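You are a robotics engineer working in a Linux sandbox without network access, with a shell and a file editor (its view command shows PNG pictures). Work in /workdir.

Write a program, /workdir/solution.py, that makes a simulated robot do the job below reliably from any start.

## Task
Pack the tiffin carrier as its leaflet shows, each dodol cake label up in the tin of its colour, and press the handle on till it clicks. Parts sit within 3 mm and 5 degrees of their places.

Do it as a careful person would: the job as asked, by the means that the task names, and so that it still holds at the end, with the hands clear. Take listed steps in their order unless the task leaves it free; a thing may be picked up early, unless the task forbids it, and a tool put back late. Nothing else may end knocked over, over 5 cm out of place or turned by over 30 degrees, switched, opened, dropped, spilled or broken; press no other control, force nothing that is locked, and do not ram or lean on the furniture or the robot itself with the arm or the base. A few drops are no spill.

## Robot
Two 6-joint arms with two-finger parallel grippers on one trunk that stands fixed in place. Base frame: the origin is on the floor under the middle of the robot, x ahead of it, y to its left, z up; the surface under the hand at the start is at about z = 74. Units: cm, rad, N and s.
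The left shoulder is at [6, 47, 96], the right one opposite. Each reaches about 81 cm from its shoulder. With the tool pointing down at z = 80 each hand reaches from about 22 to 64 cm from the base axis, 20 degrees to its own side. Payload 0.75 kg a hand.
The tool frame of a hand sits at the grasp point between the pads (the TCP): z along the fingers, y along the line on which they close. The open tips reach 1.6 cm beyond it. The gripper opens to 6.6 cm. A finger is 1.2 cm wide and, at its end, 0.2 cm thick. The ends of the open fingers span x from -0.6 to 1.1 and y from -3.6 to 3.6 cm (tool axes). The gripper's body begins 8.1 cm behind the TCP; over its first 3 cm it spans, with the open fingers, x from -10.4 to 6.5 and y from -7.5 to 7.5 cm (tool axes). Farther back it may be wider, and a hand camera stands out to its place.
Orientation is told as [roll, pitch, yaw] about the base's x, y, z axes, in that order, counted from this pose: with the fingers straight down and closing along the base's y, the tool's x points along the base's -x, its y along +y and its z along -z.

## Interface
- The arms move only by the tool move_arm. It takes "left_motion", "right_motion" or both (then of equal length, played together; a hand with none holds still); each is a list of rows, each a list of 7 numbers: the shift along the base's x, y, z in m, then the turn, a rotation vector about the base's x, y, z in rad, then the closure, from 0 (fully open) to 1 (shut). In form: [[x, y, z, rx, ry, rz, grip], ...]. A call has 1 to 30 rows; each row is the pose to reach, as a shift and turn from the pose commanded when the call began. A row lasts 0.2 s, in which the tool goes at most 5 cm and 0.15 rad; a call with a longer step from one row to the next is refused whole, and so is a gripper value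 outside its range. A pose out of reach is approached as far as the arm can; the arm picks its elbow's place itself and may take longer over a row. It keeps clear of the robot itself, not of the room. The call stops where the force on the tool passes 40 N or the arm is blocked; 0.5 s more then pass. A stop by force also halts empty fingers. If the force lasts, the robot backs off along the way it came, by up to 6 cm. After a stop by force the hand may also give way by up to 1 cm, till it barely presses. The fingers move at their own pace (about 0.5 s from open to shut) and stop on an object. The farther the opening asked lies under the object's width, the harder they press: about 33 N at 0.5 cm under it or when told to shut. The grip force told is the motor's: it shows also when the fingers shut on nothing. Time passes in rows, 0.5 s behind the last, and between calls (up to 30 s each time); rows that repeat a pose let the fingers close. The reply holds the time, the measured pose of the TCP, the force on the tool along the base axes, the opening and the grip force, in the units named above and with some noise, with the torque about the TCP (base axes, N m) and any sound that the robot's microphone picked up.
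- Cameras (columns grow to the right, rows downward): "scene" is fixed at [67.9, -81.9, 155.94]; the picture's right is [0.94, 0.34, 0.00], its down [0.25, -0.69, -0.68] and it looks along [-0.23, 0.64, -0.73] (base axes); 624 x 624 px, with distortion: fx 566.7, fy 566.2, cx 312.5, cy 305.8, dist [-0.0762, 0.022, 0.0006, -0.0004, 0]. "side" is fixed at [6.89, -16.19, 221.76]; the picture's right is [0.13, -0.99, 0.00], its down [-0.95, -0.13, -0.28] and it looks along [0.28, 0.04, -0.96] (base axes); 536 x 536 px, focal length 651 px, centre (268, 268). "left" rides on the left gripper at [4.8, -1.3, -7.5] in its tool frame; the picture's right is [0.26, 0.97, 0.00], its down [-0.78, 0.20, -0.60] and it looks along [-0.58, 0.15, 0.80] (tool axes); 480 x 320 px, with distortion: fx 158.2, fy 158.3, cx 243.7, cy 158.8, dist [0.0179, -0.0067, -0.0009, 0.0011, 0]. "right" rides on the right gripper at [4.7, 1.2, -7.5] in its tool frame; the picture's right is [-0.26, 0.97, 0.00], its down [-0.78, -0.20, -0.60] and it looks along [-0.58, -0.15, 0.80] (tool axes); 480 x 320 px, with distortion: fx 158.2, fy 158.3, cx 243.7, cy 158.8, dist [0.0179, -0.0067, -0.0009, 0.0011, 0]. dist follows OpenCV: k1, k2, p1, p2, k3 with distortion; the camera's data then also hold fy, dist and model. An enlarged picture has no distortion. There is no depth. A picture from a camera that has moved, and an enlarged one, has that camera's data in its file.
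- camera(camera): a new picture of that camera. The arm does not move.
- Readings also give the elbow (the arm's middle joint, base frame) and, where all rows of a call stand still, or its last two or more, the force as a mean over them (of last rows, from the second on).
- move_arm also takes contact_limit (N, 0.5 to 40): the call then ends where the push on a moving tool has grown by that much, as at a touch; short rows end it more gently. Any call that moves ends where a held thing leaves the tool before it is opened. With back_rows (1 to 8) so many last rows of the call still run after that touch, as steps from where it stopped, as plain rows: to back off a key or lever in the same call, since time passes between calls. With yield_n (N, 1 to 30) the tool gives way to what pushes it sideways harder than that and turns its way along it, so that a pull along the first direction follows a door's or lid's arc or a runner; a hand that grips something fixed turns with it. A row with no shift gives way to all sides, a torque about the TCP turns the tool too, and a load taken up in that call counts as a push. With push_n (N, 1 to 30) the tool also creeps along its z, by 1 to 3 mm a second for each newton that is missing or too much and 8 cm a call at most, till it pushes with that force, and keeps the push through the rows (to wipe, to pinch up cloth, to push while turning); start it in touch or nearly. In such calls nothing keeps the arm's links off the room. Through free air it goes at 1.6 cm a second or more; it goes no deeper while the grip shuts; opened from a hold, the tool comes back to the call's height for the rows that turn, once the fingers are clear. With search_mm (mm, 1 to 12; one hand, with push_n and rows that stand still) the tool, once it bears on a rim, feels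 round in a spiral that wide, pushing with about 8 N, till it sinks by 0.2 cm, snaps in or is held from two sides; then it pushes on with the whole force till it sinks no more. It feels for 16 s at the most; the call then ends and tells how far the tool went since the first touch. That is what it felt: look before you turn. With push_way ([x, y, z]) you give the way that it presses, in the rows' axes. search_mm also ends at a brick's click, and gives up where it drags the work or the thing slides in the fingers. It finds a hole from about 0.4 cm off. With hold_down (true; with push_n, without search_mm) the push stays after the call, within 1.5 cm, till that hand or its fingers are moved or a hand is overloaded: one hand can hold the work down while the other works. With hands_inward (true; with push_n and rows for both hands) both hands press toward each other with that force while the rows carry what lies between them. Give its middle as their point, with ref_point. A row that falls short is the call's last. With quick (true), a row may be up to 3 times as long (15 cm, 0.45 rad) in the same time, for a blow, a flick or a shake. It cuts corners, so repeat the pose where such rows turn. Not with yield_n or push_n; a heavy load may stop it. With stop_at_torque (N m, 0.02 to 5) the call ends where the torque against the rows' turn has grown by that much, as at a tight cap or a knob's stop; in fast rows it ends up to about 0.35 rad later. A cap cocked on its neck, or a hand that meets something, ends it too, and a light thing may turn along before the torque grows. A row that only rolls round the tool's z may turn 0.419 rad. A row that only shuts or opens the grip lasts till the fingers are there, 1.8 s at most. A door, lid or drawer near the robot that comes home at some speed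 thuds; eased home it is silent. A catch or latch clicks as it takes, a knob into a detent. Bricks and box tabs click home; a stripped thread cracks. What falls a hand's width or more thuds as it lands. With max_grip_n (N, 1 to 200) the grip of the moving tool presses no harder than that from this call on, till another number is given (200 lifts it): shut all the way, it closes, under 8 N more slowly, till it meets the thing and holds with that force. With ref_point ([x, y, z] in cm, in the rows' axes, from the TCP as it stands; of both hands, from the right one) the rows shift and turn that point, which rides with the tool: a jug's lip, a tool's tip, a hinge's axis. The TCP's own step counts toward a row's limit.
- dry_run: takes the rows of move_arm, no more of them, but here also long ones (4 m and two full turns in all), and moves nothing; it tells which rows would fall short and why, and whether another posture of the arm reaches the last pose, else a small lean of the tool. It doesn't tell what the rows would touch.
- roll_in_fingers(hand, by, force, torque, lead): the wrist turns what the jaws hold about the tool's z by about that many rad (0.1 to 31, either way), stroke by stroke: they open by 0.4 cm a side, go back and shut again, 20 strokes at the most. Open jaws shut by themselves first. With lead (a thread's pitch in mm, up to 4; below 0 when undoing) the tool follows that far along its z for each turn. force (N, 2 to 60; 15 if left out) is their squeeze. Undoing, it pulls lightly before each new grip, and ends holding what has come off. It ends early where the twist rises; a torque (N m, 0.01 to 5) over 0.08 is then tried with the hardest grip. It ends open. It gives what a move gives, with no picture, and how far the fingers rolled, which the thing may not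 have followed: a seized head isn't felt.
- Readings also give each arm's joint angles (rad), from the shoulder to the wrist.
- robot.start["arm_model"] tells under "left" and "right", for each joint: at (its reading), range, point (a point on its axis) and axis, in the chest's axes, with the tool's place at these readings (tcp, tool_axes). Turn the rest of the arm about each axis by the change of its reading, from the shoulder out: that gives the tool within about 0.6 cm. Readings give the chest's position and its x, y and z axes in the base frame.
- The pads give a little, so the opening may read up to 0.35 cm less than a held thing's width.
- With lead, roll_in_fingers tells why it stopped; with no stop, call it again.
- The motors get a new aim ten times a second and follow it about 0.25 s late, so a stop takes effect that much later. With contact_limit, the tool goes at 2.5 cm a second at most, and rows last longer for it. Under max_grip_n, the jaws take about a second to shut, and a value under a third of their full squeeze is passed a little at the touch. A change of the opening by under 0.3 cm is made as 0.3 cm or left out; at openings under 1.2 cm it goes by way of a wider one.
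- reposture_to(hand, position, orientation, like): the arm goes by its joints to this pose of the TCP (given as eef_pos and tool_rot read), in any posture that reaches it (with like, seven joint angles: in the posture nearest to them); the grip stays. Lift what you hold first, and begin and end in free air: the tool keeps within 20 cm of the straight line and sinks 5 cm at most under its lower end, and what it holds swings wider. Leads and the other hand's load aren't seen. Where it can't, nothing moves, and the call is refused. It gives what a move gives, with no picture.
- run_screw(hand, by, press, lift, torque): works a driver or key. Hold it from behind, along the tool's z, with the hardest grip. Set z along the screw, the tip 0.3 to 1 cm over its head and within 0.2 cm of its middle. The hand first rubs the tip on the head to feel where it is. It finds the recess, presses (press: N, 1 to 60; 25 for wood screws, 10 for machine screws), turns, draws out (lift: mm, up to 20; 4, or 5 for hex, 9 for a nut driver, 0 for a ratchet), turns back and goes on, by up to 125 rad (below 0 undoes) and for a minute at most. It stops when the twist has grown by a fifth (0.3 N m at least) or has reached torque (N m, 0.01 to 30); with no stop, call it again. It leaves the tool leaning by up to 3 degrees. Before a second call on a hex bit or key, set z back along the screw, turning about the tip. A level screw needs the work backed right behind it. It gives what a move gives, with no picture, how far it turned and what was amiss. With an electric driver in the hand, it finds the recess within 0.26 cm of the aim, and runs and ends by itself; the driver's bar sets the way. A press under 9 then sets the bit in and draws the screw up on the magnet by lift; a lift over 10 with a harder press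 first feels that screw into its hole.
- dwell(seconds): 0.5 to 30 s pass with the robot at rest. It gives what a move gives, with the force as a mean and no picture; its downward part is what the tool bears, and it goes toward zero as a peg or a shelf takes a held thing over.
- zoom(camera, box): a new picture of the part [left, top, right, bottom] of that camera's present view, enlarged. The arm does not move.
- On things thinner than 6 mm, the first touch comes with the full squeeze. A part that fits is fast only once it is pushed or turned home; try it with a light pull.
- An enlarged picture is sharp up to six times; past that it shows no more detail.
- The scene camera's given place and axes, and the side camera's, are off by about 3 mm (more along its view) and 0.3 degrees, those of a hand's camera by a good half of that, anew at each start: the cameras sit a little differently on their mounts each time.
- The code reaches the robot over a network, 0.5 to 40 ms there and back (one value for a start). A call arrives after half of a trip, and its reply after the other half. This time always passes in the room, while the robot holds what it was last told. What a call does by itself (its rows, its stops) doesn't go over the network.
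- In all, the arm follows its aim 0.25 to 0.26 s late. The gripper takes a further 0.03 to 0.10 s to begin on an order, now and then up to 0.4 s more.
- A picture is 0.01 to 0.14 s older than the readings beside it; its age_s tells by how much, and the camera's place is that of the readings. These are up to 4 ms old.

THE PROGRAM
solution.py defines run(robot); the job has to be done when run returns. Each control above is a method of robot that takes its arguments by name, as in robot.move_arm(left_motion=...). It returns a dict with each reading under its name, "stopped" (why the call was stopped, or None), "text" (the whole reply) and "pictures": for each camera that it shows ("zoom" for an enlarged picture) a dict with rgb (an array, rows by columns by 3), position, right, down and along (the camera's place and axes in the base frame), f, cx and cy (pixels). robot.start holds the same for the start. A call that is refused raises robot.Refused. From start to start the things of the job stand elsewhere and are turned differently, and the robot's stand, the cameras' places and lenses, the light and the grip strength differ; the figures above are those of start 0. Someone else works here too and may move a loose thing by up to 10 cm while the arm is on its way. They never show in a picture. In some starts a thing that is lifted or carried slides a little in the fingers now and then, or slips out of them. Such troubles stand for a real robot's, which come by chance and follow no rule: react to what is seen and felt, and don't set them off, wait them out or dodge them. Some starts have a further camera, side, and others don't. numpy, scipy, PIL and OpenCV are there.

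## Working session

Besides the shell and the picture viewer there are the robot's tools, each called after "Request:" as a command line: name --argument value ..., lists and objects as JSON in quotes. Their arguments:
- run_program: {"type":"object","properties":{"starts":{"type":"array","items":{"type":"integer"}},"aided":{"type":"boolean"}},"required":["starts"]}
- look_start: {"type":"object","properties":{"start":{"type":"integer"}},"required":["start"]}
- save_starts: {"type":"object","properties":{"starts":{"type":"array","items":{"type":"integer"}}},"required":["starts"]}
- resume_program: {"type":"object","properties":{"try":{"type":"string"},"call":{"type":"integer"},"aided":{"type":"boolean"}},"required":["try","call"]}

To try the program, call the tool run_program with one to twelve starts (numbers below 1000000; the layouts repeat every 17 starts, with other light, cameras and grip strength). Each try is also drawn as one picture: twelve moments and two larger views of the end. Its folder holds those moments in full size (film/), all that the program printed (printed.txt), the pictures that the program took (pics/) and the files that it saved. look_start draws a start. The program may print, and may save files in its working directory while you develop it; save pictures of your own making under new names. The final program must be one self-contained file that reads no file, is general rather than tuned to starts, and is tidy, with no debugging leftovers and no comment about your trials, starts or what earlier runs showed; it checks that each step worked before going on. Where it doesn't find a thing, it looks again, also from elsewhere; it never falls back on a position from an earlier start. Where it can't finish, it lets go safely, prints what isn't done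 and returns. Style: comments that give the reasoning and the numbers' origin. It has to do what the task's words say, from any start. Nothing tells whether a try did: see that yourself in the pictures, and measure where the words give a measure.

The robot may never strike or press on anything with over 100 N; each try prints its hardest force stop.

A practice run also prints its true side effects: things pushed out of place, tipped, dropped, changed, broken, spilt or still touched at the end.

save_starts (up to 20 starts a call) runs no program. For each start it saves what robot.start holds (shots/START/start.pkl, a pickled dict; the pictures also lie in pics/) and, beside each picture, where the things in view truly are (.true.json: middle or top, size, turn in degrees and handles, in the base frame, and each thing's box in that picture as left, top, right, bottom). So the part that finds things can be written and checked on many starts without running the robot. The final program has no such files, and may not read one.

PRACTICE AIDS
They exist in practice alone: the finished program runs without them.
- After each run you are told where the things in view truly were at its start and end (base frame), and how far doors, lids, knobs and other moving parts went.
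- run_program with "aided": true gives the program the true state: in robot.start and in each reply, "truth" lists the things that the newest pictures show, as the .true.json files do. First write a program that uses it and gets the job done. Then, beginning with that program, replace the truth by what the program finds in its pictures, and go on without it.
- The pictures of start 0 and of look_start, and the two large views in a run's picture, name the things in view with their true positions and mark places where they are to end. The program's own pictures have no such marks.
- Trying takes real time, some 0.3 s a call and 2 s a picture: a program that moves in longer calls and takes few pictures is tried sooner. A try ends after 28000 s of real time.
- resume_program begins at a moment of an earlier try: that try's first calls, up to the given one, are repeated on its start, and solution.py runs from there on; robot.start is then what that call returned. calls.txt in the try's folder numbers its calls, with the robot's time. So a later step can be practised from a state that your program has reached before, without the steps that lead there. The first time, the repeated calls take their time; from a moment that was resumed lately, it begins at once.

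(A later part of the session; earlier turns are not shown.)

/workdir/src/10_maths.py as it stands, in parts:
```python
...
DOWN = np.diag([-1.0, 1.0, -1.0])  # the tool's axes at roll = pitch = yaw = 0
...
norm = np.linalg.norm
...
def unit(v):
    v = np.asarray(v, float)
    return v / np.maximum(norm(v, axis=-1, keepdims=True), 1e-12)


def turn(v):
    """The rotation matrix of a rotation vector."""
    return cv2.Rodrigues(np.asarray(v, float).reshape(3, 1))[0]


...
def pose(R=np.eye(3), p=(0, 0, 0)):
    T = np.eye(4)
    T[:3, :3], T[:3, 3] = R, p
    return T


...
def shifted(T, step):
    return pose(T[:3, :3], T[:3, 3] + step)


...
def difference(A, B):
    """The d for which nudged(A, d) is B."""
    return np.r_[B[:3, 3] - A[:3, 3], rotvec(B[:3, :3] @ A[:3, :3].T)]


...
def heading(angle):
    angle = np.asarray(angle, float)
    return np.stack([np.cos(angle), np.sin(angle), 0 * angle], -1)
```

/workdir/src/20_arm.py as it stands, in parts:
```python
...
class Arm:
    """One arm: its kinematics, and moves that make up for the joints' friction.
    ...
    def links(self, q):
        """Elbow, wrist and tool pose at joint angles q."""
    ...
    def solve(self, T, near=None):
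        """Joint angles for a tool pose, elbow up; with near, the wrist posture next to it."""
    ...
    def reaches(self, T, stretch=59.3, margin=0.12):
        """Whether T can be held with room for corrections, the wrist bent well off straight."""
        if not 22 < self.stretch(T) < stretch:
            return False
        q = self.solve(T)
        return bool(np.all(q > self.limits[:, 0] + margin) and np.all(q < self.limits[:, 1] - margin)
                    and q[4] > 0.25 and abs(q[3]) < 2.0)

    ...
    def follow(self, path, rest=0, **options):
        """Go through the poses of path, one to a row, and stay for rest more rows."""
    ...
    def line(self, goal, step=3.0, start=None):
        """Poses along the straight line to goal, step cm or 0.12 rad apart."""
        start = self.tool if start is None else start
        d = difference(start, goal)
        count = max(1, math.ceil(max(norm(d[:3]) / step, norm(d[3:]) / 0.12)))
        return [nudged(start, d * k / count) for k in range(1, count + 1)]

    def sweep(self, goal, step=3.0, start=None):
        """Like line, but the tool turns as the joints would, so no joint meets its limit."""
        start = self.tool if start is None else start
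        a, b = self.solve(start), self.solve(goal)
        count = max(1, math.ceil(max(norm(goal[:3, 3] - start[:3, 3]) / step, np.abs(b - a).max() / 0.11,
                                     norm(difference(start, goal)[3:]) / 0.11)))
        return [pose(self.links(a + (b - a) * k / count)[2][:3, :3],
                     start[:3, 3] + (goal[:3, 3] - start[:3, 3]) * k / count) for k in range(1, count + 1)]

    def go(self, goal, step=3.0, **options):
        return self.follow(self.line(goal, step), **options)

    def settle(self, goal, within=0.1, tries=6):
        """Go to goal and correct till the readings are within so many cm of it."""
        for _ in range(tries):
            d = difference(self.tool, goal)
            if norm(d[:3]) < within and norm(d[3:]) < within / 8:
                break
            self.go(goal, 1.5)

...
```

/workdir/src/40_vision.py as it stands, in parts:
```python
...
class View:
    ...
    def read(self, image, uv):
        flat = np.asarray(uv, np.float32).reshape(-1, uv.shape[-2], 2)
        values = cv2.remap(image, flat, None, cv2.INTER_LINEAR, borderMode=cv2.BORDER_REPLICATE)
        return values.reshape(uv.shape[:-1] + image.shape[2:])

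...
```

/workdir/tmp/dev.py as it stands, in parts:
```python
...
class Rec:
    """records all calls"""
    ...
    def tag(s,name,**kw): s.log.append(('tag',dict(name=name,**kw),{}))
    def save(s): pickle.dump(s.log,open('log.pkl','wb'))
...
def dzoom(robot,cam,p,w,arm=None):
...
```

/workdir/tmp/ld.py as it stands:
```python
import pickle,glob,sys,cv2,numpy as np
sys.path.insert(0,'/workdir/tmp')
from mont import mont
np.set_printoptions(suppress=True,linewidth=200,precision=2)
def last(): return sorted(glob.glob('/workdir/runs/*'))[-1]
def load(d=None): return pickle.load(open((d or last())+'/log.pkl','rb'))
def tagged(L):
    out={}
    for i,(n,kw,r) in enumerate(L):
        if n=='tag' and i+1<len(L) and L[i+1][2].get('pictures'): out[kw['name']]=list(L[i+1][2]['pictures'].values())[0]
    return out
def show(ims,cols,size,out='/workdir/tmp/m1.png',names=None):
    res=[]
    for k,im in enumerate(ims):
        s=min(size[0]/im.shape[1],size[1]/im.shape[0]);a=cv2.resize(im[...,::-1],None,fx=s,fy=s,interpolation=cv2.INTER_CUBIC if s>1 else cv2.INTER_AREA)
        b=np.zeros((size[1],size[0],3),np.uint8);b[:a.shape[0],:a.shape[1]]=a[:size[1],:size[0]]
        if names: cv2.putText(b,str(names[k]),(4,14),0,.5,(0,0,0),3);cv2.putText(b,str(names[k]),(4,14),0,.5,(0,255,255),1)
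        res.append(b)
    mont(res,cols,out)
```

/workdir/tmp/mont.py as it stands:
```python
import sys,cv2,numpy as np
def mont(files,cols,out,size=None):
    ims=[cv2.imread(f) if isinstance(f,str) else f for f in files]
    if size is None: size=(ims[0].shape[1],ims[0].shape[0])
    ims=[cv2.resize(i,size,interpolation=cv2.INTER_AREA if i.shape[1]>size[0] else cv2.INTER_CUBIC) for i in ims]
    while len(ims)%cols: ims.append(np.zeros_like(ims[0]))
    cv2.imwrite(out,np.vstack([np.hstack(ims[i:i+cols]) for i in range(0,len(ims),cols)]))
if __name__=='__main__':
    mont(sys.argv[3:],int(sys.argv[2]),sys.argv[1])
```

View /workdir/tmp/m1.png

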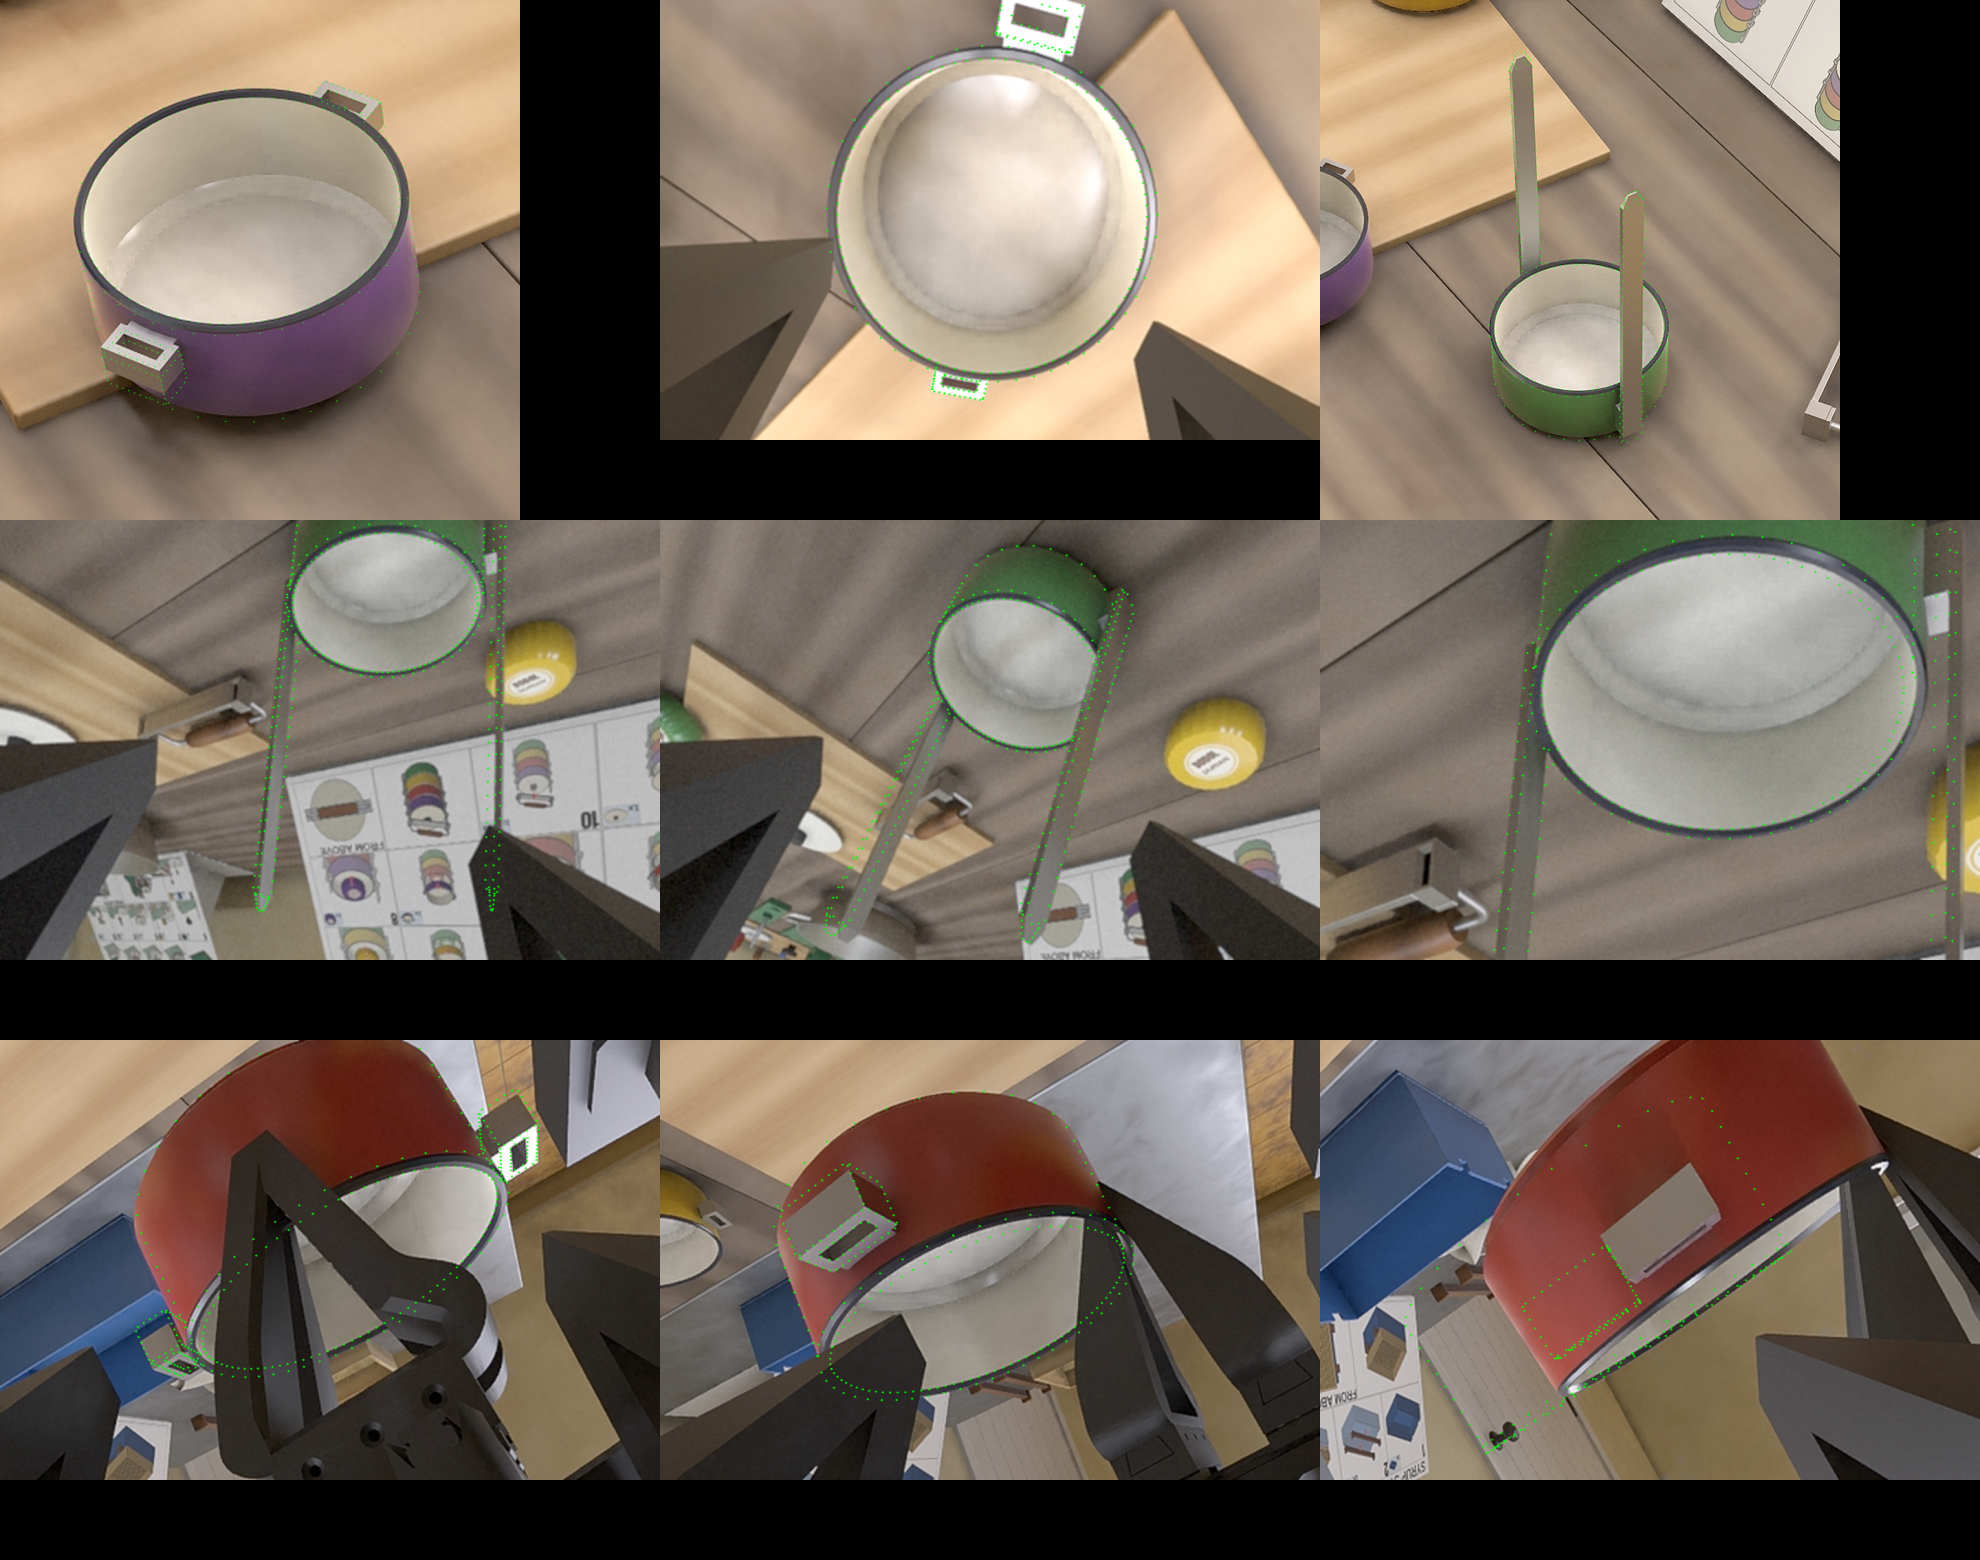

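```bash
cd /workdir; python3 - <<'E'
s=open('src/20_arm.py').read()
a=s.index('    def sweep(');b=s.index('    def go(')
s=s[:a]+'''    def sweep(self, goal, step=3.0, start=None):
        """Poses on an arc round the shoulder to goal; the tool turns as the joints would."""
        start = self.tool if start is None else start
        a, b = self.solve(start), self.solve(goal)
        ends = [T[:3, 3] - self.shoulder for T in (start, goal)]
        ends = [np.array([math.hypot(*p[:2]), math.atan2(p[1], p[0]), p[2]]) for p in ends]
        radial, bearing, rise = ends[1] - ends[0]
        length = norm([radial, bearing * max(ends[0][0], ends[1][0]), rise])
        count = max(1, math.ceil(max(length / step, np.abs(b - a).max() / 0.11,
                                     norm(difference(start, goal)[3:]) / 0.11)))
        path = []
        for share in np.arange(1, count + 1) / count:
            radius, bearing, z = ends[0] + share * (ends[1] - ends[0])
            path.append(pose(self.links(a + share * (b - a))[2][:3, :3],
                             self.shoulder + radius * heading(bearing) + z * Z))
        return path

'''+s[b:]
open('src/20_arm.py','w').write(s)
E
cat src/10_maths.py src/20_arm.py tmp/dev.py > solution.py; cat >> solution.py <<'E'
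def run(robot):
    robot=Rec(robot)
    try: job(robot)
    finally: robot.save()
def job(robot):
    rd=dict(robot.start);L=Arm(robot,'left',rd);R=Arm(robot,'right',rd)
    def park(a): a.follow(a.sweep(pose(turn(Z*-a.side*.9)@DOWN,[11,20*a.side,104])))
    park(R);park(L)
    T={t['name']:t for t in robot.start['truth']}
    robot.tag('full');r=robot.zoom(camera='scene',box=[0,0,624,624]);T.update({t['name']:t for t in r.get('truth',[])})
    for k,y in enumerate((-40,0,35)): robot.tag(f'tile{k}');dzoom(robot,'scene',[48,y,76],27)
    names=[n for n in T if n.split()[-1] in('tin','cake','lid','handle')]
    robot.tag('truth',T=T)
    for n in names:
        w=12.5 if n.startswith('green tiffin') else 8
        for c in ('scene','side') if ('handle' in n or 'lid' in n or 'green' in n or 'purple' in n) else ('scene',):
            robot.tag(c+':'+n);dzoom(robot,c,T[n]['centre'],w)
    for a,ns in ((L,['yellow tiffin tin','purple tiffin tin']),(R,['green dodol cake','yellow dodol cake','tiffin lid','tiffin handle'])):
        for n in ns:
            p=np.array(T[n]['centre']);out=unit((p-a.shoulder)*[1,1,0]);b=math.atan2(out[1],out[0])
            if norm((p-T['green tiffin tin']['centre'])[:2])<13: continue
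            for lean in np.arange(0,1.2,.1):
                Rm=turn(np.cross(out,Z)*lean)@turn(Z*b)@DOWN;G=pose(Rm,p-8*Rm[:,2]);U=shifted(G,Z*(100-G[2,3]))
                if a.reaches(G) and a.reaches(U):break
            a.follow(a.sweep(U)+a.line(G,start=U));a.settle(G,.2,1);robot.tag(a.hand+':'+n,tool=a.tool,opening=a.opening);dzoom(robot,a.hand,p,5 if 'cake' in n else 8,a)
            a.go(U)
        park(a)
E
```

```text
(no output)
```

Request:
run_program --starts '[0,2,6,9,10,12]' --aided true

```text
start 0: the program ran to its end; ended at 57 s after 48 calls; force stops 0; side effects: none; picture: runs/008_start0/film.png
truly, at the start (base frame, cm): green tiffin tin middle [49.0, -6.4, 83.9], turned -102.0 degrees; green dodol cake middle [34.4, -56.9, 75.3], turned -117.0 degrees; yellow tiffin tin middle [58.6, 31.9, 77.0], turned 132.0 degrees; yellow dodol cake middle [34.8, -6.7, 75.3], turned -144.0 degrees; red tiffin tin middle [58.4, 15.0, 77.0], turned 107.0 degrees; red dodol cake middle [30.1, -36.4, 75.8], turned -3.0 degrees; purple tiffin tin middle [38.8, 7.4, 76.8], turned 2.0 degrees; purple dodol cake middle [50.2, -24.6, 76.1], turned -99.0 degrees; tiffin lid middle [45.3, -49.2, 76.0], turned -179.0 degrees; tiffin handle middle [35.4, -18.3, 75.0], turned -2.0 degrees; tiffin tin board middle [44.4, 22.4, 74.4], turned -91.0 degrees; tiffin cake board middle [46.5, -35.7, 74.4], turned -92.0 degrees
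truly, at the end (base frame, cm): green tiffin tin middle [49.0, -6.4, 83.9], turned -102.0 degrees; green dodol cake middle [34.4, -56.9, 75.3], turned -117.0 degrees; yellow tiffin tin middle [58.6, 31.9, 77.0], turned 132.0 degrees; yellow dodol cake middle [34.8, -6.7, 75.3], turned -144.0 degrees; red tiffin tin middle [58.4, 15.0, 77.0], turned 107.0 degrees; red dodol cake middle [30.1, -36.4, 75.8], turned -3.0 degrees; purple tiffin tin middle [38.8, 7.4, 76.8], turned 2.0 degrees; purple dodol cake middle [50.2, -24.6, 76.1], turned -99.0 degrees; tiffin lid middle [45.3, -49.2, 76.0], turned -179.0 degrees; tiffin handle middle [35.4, -18.3, 75.0], turned -2.0 degrees

start 2: the program ran to its end; ended at 47 s after 44 calls; force stops 0; side effects: none; picture: runs/008_start2/film.png
truly, at the start (base frame, cm): green tiffin tin middle [55.6, -7.6, 83.9], turned -77.0 degrees; green dodol cake middle [39.0, -52.8, 75.8], turned 112.0 degrees; yellow tiffin tin middle [56.5, 32.1, 77.0], turned -90.0 degrees; yellow dodol cake middle [54.2, -19.3, 75.3], turned -12.0 degrees; red tiffin tin middle [40.8, 28.9, 77.0], turned 87.0 degrees; red dodol cake middle [62.8, -35.9, 76.1], turned 15.0 degrees; purple tiffin tin middle [40.6, 2.3, 76.2], turned -11.0 degrees; purple dodol cake middle [40.1, -40.8, 76.1], turned 96.0 degrees; tiffin lid middle [52.1, -52.1, 76.0], turned -167.0 degrees; tiffin handle middle [42.4, -15.6, 75.0], turned -87.0 degrees; tiffin cake board middle [50.6, -38.0, 74.4], turned -86.0 degrees; tiffin tin board middle [53.1, 24.0, 74.4], turned -90.0 degrees
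truly, at the end (base frame, cm): green tiffin tin middle [55.6, -7.6, 83.9], turned -77.0 degrees; green dodol cake middle [39.0, -52.8, 75.8], turned 112.0 degrees; yellow tiffin tin middle [56.5, 32.1, 77.0], turned -90.0 degrees; yellow dodol cake middle [54.2, -19.3, 75.3], turned -12.0 degrees; red tiffin tin middle [40.8, 28.9, 77.0], turned 87.0 degrees; red dodol cake middle [62.8, -35.9, 76.1], turned 15.0 degrees; purple tiffin tin middle [40.6, 2.3, 76.2], turned -11.0 degrees; purple dodol cake middle [40.1, -40.8, 76.1], turned 96.0 degrees; tiffin lid middle [52.1, -52.1, 76.0], turned -167.0 degrees; tiffin handle middle [42.4, -15.6, 75.0], turned -87.0 degrees

start 6: the program ran to its end; ended at 54 s after 48 calls; force stops 0; side effects: none; picture: runs/008_start6/film.png
truly, at the start (base frame, cm): green tiffin tin middle [42.3, 6.3, 83.9], turned -74.0 degrees; green dodol cake middle [30.9, -20.8, 76.1], turned 103.0 degrees; yellow tiffin tin middle [58.4, 11.3, 76.2], turned -86.0 degrees; yellow dodol cake middle [56.5, -12.8, 76.0], turned 11.0 degrees; red tiffin tin middle [34.0, 44.1, 77.0], turned -99.0 degrees; red dodol cake middle [31.1, -9.0, 75.8], turned -84.0 degrees; purple tiffin tin middle [53.5, 37.8, 77.0], turned -83.0 degrees; purple dodol cake middle [30.1, 11.4, 75.3], turned -19.0 degrees; tiffin lid middle [33.1, -34.8, 76.2], turned 82.0 degrees; tiffin handle middle [51.6, -30.5, 75.8], turned 12.0 degrees; tiffin tin board middle [42.2, 37.2, 74.4], turned -99.0 degrees; tiffin cake board middle [43.7, -24.4, 74.4], turned -96.0 degrees
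truly, at the end (base frame, cm): green tiffin tin middle [42.3, 6.3, 83.9], turned -74.0 degrees; green dodol cake middle [30.9, -20.8, 76.1], turned 103.0 degrees; yellow tiffin tin middle [58.4, 11.3, 76.2], turned -86.0 degrees; yellow dodol cake middle [56.5, -12.8, 76.0], turned 11.0 degrees; red tiffin tin middle [34.0, 44.1, 77.0], turned -99.0 degrees; red dodol cake middle [31.1, -9.0, 75.8], turned -84.0 degrees; purple tiffin tin middle [53.5, 37.8, 77.0], turned -83.0 degrees; purple dodol cake middle [30.1, 11.4, 75.3], turned -19.0 degrees; tiffin lid middle [33.1, -34.8, 76.2], turned 82.0 degrees; tiffin handle middle [51.6, -30.5, 75.8], turned 12.0 degrees; tiffin cake board middle [43.7, -24.4, 74.4], turned -96.0 degrees

start 9: the program ran to its end; ended at 48 s after 45 calls; force stops 0; side effects: none; picture: runs/008_start9/film.png
truly, at the start (base frame, cm): green tiffin tin middle [49.5, -7.0, 83.9], turned -90.0 degrees; green dodol cake middle [60.3, -44.4, 76.1], turned -128.0 degrees; yellow tiffin tin middle [64.5, 27.5, 77.0], turned 157.0 degrees; yellow dodol cake middle [35.8, -3.4, 75.3], turned -112.0 degrees; red tiffin tin middle [44.8, 26.9, 77.0], turned 11.0 degrees; red dodol cake middle [37.8, -36.0, 76.1], turned -74.0 degrees; purple tiffin tin middle [44.2, 13.3, 77.0], turned -9.0 degrees; purple dodol cake middle [49.8, -25.0, 76.1], turned -105.0 degrees; tiffin lid middle [34.3, -16.0, 75.4], turned -93.0 degrees; tiffin handle middle [61.9, -7.2, 75.0], turned 51.0 degrees; tiffin tin board middle [49.2, 21.9, 74.4], turned -99.0 degrees; tiffin cake board middle [48.8, -36.1, 74.4], turned -90.0 degrees
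truly, at the end (base frame, cm): green tiffin tin middle [49.5, -7.0, 83.9], turned -90.0 degrees; green dodol cake middle [60.3, -44.4, 76.1], turned -128.0 degrees; yellow tiffin tin middle [64.5, 27.5, 77.0], turned 157.0 degrees; yellow dodol cake middle [35.8, -3.4, 75.3], turned -112.0 degrees; red tiffin tin middle [44.8, 26.9, 77.0], turned 11.0 degrees; red dodol cake middle [37.8, -36.0, 76.1], turned -74.0 degrees; purple tiffin tin middle [44.2, 13.3, 77.0], turned -9.0 degrees; purple dodol cake middle [49.8, -25.0, 76.1], turned -105.0 degrees; tiffin lid middle [34.3, -16.0, 75.4], turned -93.0 degrees; tiffin handle middle [61.9, -7.2, 75.0], turned 51.0 degrees

start 10: the program ran to its end; ended at 54 s after 48 calls; force stops 0; side effects: none; picture: runs/008_start10/film.png
truly, at the start (base frame, cm): green tiffin tin middle [52.4, 5.4, 83.9], turned -95.0 degrees; green dodol cake middle [32.7, -40.2, 75.9], turned 67.0 degrees; yellow tiffin tin middle [59.2, 40.4, 77.0], turned 67.0 degrees; yellow dodol cake middle [39.8, -4.2, 75.3], turned 95.0 degrees; red tiffin tin middle [39.3, 37.8, 77.0], turned -9.0 degrees; red dodol cake middle [48.3, -14.9, 76.1], turned 9.0 degrees; purple tiffin tin middle [34.5, 12.9, 76.7], turned 85.0 degrees; purple dodol cake middle [70.7, -28.6, 75.3], turned -40.0 degrees; tiffin lid middle [49.5, -34.5, 76.2], turned 127.0 degrees; tiffin handle middle [37.5, -19.3, 75.8], turned 6.0 degrees; tiffin tin board middle [45.1, 29.9, 74.4], turned -87.0 degrees; tiffin cake board middle [45.7, -26.1, 74.4], turned -88.0 degrees
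truly, at the end (base frame, cm): green tiffin tin middle [52.4, 5.4, 83.9], turned -95.0 degrees; green dodol cake middle [32.7, -40.2, 75.9], turned 67.0 degrees; yellow tiffin tin middle [59.2, 40.4, 77.0], turned 67.0 degrees; yellow dodol cake middle [39.8, -4.2, 75.3], turned 95.0 degrees; red tiffin tin middle [39.3, 37.8, 77.0], turned -9.0 degrees; red dodol cake middle [48.3, -14.9, 76.1], turned 9.0 degrees; purple tiffin tin middle [34.5, 12.9, 76.7], turned 85.0 degrees; purple dodol cake middle [70.7, -28.6, 75.3], turned -40.0 degrees; tiffin lid middle [49.5, -34.5, 76.2], turned 127.0 degrees; tiffin handle middle [37.5, -19.3, 75.8], turned 6.0 degrees

start 12: the program ran to its end; ended at 50 s after 45 calls; force stops 0; side effects: none; picture: runs/008_start12/film.png
truly, at the start (base frame, cm): green tiffin tin middle [42.4, -4.3, 83.9], turned -90.0 degrees; green dodol cake middle [48.1, -14.7, 75.3], turned -1.0 degrees; yellow tiffin tin middle [47.3, 36.1, 77.0], turned 107.0 degrees; yellow dodol cake middle [67.2, -30.9, 75.3], turned 28.0 degrees; red tiffin tin middle [31.7, 23.6, 77.0], turned -128.0 degrees; red dodol cake middle [29.2, -42.4, 76.1], turned 15.0 degrees; purple tiffin tin middle [53.5, 13.0, 76.8], turned 0.0 degrees; purple dodol cake middle [28.3, 4.3, 75.3], turned -118.0 degrees; tiffin lid middle [43.8, -40.4, 76.2], turned -147.0 degrees; tiffin handle middle [59.1, -7.6, 75.0], turned 87.0 degrees; tiffin tin board middle [40.1, 26.5, 74.4], turned -86.0 degrees; tiffin cake board middle [42.0, -31.5, 74.4], turned -90.0 degrees
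truly, at the end (base frame, cm): green tiffin tin middle [42.4, -4.3, 83.9], turned -90.0 degrees; green dodol cake middle [48.1, -14.7, 75.3], turned -1.0 degrees; yellow tiffin tin middle [47.3, 36.1, 77.0], turned 107.0 degrees; yellow dodol cake middle [67.2, -30.9, 75.3], turned 28.0 degrees; red tiffin tin middle [31.7, 23.6, 77.0], turned -128.0 degrees; red dodol cake middle [29.2, -42.4, 76.1], turned 15.0 degrees; purple tiffin tin middle [53.5, 13.0, 76.8], turned 0.0 degrees; purple dodol cake middle [28.3, 4.3, 75.3], turned -118.0 degrees; tiffin lid middle [43.8, -40.4, 76.2], turned -147.0 degrees; tiffin handle middle [59.1, -7.6, 75.0], turned 87.0 degrees; tiffin tin board middle [40.1, 26.5, 74.4], turned -86.0 degrees
```

```bash
cd /workdir; python3 -c "
import sys;sys.path.insert(0,'tmp')
from ld import *
ds=sorted(glob.glob('runs/008*'));show([tagged(load(d))['full']['rgb'] for d in ds],3,(520,520),names=ds)"
```

```text
(no output)
```

View /workdir/tmp/m1.png

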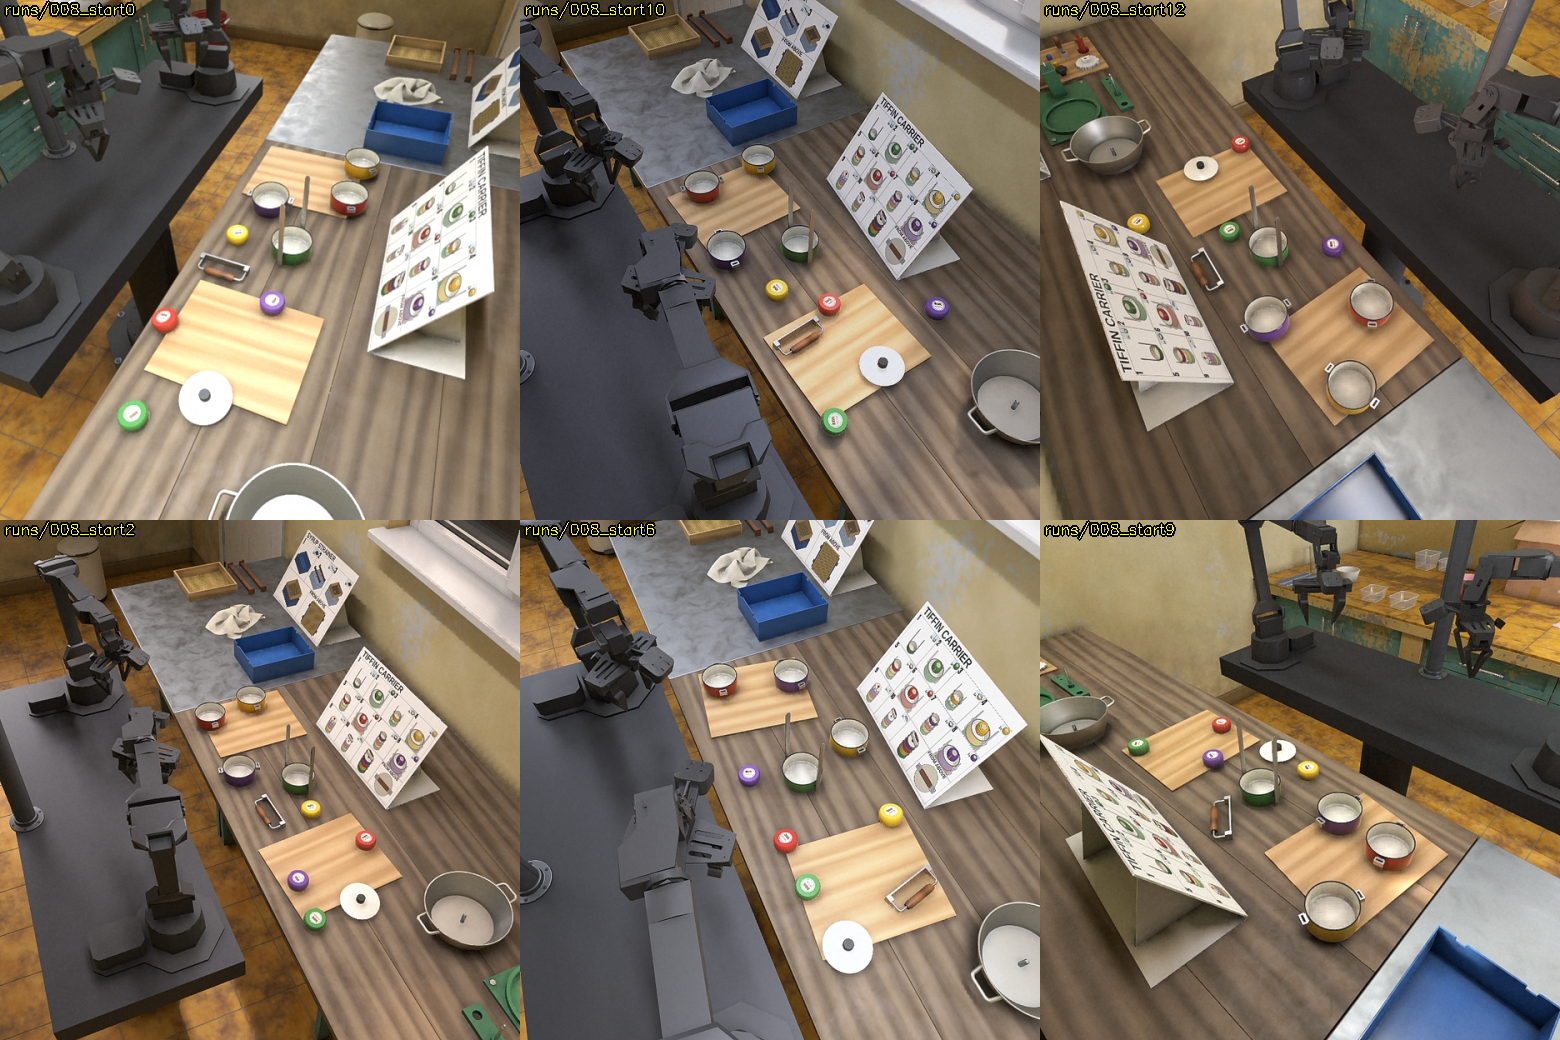

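```bash
cd /workdir; ls . src tmp runs; cat src/10_maths.py src/20_arm.py
```

```text
.:
pics
runs
shots
solution.py
src
start0
tmp

runs:
002_start13
003_start13
004_start13
005_start13
006_start20
006_start21
006_start22
007_start15
008_start0
008_start10
008_start12
008_start2
008_start6
008_start9

src:
10_maths.py
20_arm.py
30_shapes.py
40_vision.py

tmp:
a1.py
a2.py
a3.py
a4.py
a5.py
a6.py
base0.py
cal.pkl
dev.py
k2.py
kin.py
ld.py
lib.py
m1.png
m2.png
m3.png
mont.py
shapes_cal.py
import math

import cv2
import numpy as np
from scipy import ndimage
from scipy.spatial import ConvexHull
from scipy.spatial.transform import Rotation

# ----------------------------------------------------------------------------
# Poses: 4 x 4 matrices, lengths in cm, angles in rad
# ----------------------------------------------------------------------------

X, Y, Z = np.eye(3)
DOWN = np.diag([-1.0, 1.0, -1.0])  # the tool's axes at roll = pitch = yaw = 0
DEG = math.pi / 180
norm = np.linalg.norm


class Trouble(Exception):
    """A step did not work; the text says what was seen or felt."""


def unit(v):
    v = np.asarray(v, float)
    return v / np.maximum(norm(v, axis=-1, keepdims=True), 1e-12)


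def turn(v):
    """The rotation matrix of a rotation vector."""
    return cv2.Rodrigues(np.asarray(v, float).reshape(3, 1))[0]


def rotvec(R):
    return Rotation.from_matrix(R).as_rotvec()


def swing(a, b):
    """The shortest rotation that takes direction a to direction b."""
    axis = np.cross(unit(a), unit(b))
    return turn(unit(axis) * math.atan2(norm(axis), unit(a) @ unit(b)))


def pose(R=np.eye(3), p=(0, 0, 0)):
    T = np.eye(4)
    T[:3, :3], T[:3, 3] = R, p
    return T


def upright(p, yaw=0.0):
    return pose(turn(Z * yaw), p)


def inverse(T):
    return pose(T[:3, :3].T, -T[:3, :3].T @ T[:3, 3])


def moved(T, points):
    return np.asarray(points, float) @ T[:3, :3].T + T[:3, 3]


def shifted(T, step):
    return pose(T[:3, :3], T[:3, 3] + step)


def nudged(T, d):
    """T shifted by d[:3] and turned about its own origin by d[3:], in base axes."""
    return pose(turn(d[3:]) @ T[:3, :3], T[:3, 3] + d[:3])


def difference(A, B):
    """The d for which nudged(A, d) is B."""
    return np.r_[B[:3, 3] - A[:3, 3], rotvec(B[:3, :3] @ A[:3, :3].T)]


def yaw_of(T):
    return math.atan2(T[1, 0], T[0, 0])


def tilt_of(T):
    return math.acos(np.clip(T[2, 2], -1, 1))


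def wrap(angle, period=2 * math.pi):
    return (angle + period / 2) % period - period / 2


def heading(angle):
    angle = np.asarray(angle, float)
    return np.stack([np.cos(angle), np.sin(angle), 0 * angle], -1)


# ----------------------------------------------------------------------------
# The arms
# ----------------------------------------------------------------------------

FULL_OPENING = 6.6
# Link lengths, from the joint points of robot.start["arm_model"].
UPPER_ARM, FOREARM, WRIST_TO_TCP = np.array([5.96, 0, 30.0]), 30.0, 20.0
LINK_TO_TOOL = np.array([[0, 0, 1.0], [0, 1, 0], [-1, 0, 0]])
JOINTS = [0, 1, 3, 4, 5, 6]  # the third of the seven readings is a fixed joint
# Friction makes each joint trail its command by about this much (measured by
# stepping the joints to and fro); a little less is made up for, so that a
# correction falls short rather than overshoots.
JOINT_LAG = 0.85 * np.array([2.5, 13, 8.5, 4.5, 4.5, 2]) / 1000


class Arm:
    """One arm: its kinematics, and moves that make up for the joints' friction.

    All poses here are poses as the motors read them. Rows are always reckoned
    from the latest reading, so a stopped call leaves nothing out of step.
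    """

    def __init__(self, robot, hand, readings):
        self.robot, self.hand, self.readings = robot, hand, readings
        model = robot.start["arm_model"][hand]
        self.shoulder = np.array(model["point"][1]) + robot.start["chest position"]
        self.limits = np.array(model["range"])[JOINTS]
        self.side = 1 if hand == "left" else -1
        self.mirror = np.array([-self.side, 1, 1, -self.side, 1, -self.side])
        self.trailing = np.zeros(6)  # -1..1: on which side of its play each joint lies
        self.closure = 0.0

    @property
    def tool(self):
        R = Rotation.from_euler("xyz", self.readings[self.hand + "_tool_rot"]).as_matrix()
        return pose(R @ DOWN, self.readings[self.hand + "_eef_pos"])

    @property
    def joints(self):
        return self.solve(self.tool, np.array(self.readings[self.hand + "_joint angles"])[JOINTS])

    @property
    def opening(self):
        return self.readings[self.hand + "_opening"]

    def links(self, q):
        """Elbow, wrist and tool pose at joint angles q."""
        q = q * self.mirror
        waist = turn(Z * q[0])
        fore = waist @ turn(Y * (q[1] + q[2] - math.pi / 2))
        hand = fore @ turn(X * q[3]) @ turn(Y * q[4]) @ turn(X * q[5])
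        elbow = self.shoulder + waist @ turn(Y * q[1]) @ UPPER_ARM
        wrist = elbow + FOREARM * fore[:, 0]
        return elbow, wrist, pose(hand @ LINK_TO_TOOL, wrist + WRIST_TO_TCP * hand[:, 0])

    def stretch(self, T):
        """Distance from shoulder to wrist; the arm is straight at 60.6."""
        return norm(T[:3, 3] - WRIST_TO_TCP * T[:3, 2] - self.shoulder)

    def solve(self, T, near=None):
        """Joint angles for a tool pose, elbow up; with near, the wrist posture next to it."""
        w = T[:3, 3] - WRIST_TO_TCP * T[:3, 2] - self.shoulder
        upper = norm(UPPER_ARM)
        d = np.clip(norm(w), 5, upper + FOREARM - 1e-3)
        waist, rise = math.atan2(w[1], w[0]), math.atan2(w[2], math.hypot(w[0], w[1]))
        shoulder = (math.atan2(UPPER_ARM[2], UPPER_ARM[0]) - rise
                    - math.acos((upper ** 2 + d * d - FOREARM ** 2) / (2 * upper * d)))
        dip = math.acos((FOREARM ** 2 + d * d - upper ** 2) / (2 * FOREARM * d)) - rise
        W = (turn(Z * waist) @ turn(Y * dip)).T @ T[:3, :3] @ LINK_TO_TOOL.T
        q = self.mirror * [waist, shoulder, dip - shoulder + math.pi / 2,
                           math.atan2(W[1, 0], -W[2, 0]), math.acos(np.clip(W[0, 0], -1, 1)),
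                           math.atan2(W[0, 1], W[0, 2])]
        if near is not None:
            flipped = q * [1, 1, 1, 1, -1, 1] + [0, 0, 0, math.pi, 0, math.pi]
            q = min((near + wrap(k - near) for k in (q, flipped)), key=lambda k: norm(k - near))
        return q

    def reaches(self, T, stretch=59.3, margin=0.12):
        """Whether T can be held with room for corrections, the wrist bent well off straight."""
        if not 22 < self.stretch(T) < stretch:
            return False
        q = self.solve(T)
        return bool(np.all(q > self.limits[:, 0] + margin) and np.all(q < self.limits[:, 1] - margin)
                    and q[4] > 0.25 and abs(q[3]) < 2.0)

    def note(self, reply):
        self.readings.update({k: v for k, v in reply.items() if k != "pictures"})
        return reply

    def follow(self, path, rest=0, **options):
        """Go through the poses of path, one to a row, and stay for rest more rows."""
        path = list(path) + [path[-1]] * rest
        while path:
            part, path = path[:30], path[30:]
            q = self.joints
            origin = self.links(q + JOINT_LAG * self.trailing)[2]
            rows, last = [], np.zeros(6)
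            for T in part:
                ahead = self.solve(T, q)
                # A joint counts as having turned round once it is to go back by 2 mrad.
                self.trailing = np.clip(self.trailing + (ahead - q) / 0.001, -1, 1)
                q = ahead
                d = difference(origin, self.links(q + JOINT_LAG * self.trailing)[2])
                # Rows are refused beyond 5 cm and 0.15 rad.
                d = last + (d - last) / max(1, norm((d - last)[:3]) / 4.9, norm((d - last)[3:]) / 0.145)
                rows.append([*map(float, d[:3] / 100), *map(float, d[3:]), self.closure])
                last = d
            reply = self.note(self.robot.move_arm(**{self.hand + "_motion": rows}, **options))
            if reply["stopped"]:
                break
        return reply

    def line(self, goal, step=3.0, start=None):
        """Poses along the straight line to goal, step cm or 0.12 rad apart."""
        start = self.tool if start is None else start
        d = difference(start, goal)
        count = max(1, math.ceil(max(norm(d[:3]) / step, norm(d[3:]) / 0.12)))
        return [nudged(start, d * k / count) for k in range(1, count + 1)]

    def sweep(self, goal, step=3.0, start=None):
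        """Poses on an arc round the shoulder to goal; the tool turns as the joints would."""
        start = self.tool if start is None else start
        a, b = self.solve(start), self.solve(goal)
        ends = [T[:3, 3] - self.shoulder for T in (start, goal)]
        ends = [np.array([math.hypot(*p[:2]), math.atan2(p[1], p[0]), p[2]]) for p in ends]
        radial, bearing, rise = ends[1] - ends[0]
        length = norm([radial, bearing * max(ends[0][0], ends[1][0]), rise])
        count = max(1, math.ceil(max(length / step, np.abs(b - a).max() / 0.11,
                                     norm(difference(start, goal)[3:]) / 0.11)))
        path = []
        for share in np.arange(1, count + 1) / count:
            radius, bearing, z = ends[0] + share * (ends[1] - ends[0])
            path.append(pose(self.links(a + share * (b - a))[2][:3, :3],
                             self.shoulder + radius * heading(bearing) + z * Z))
        return path

    def go(self, goal, step=3.0, **options):
        return self.follow(self.line(goal, step), **options)

    def settle(self, goal, within=0.1, tries=6):
        """Go to goal and correct till the readings are within so many cm of it."""
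        for _ in range(tries):
            d = difference(self.tool, goal)
            if norm(d[:3]) < within and norm(d[3:]) < within / 8:
                break
            self.go(goal, 1.5)

    def grip(self, opening, force=None):
        self.closure = float(np.clip(1 - opening / FULL_OPENING, 0, 1))
        options = {} if force is None else {"max_grip_n": force}
        return self.note(self.robot.move_arm(
            **{self.hand + "_motion": [[0, 0, 0, 0, 0, 0, self.closure]] * 3}, **options))
```

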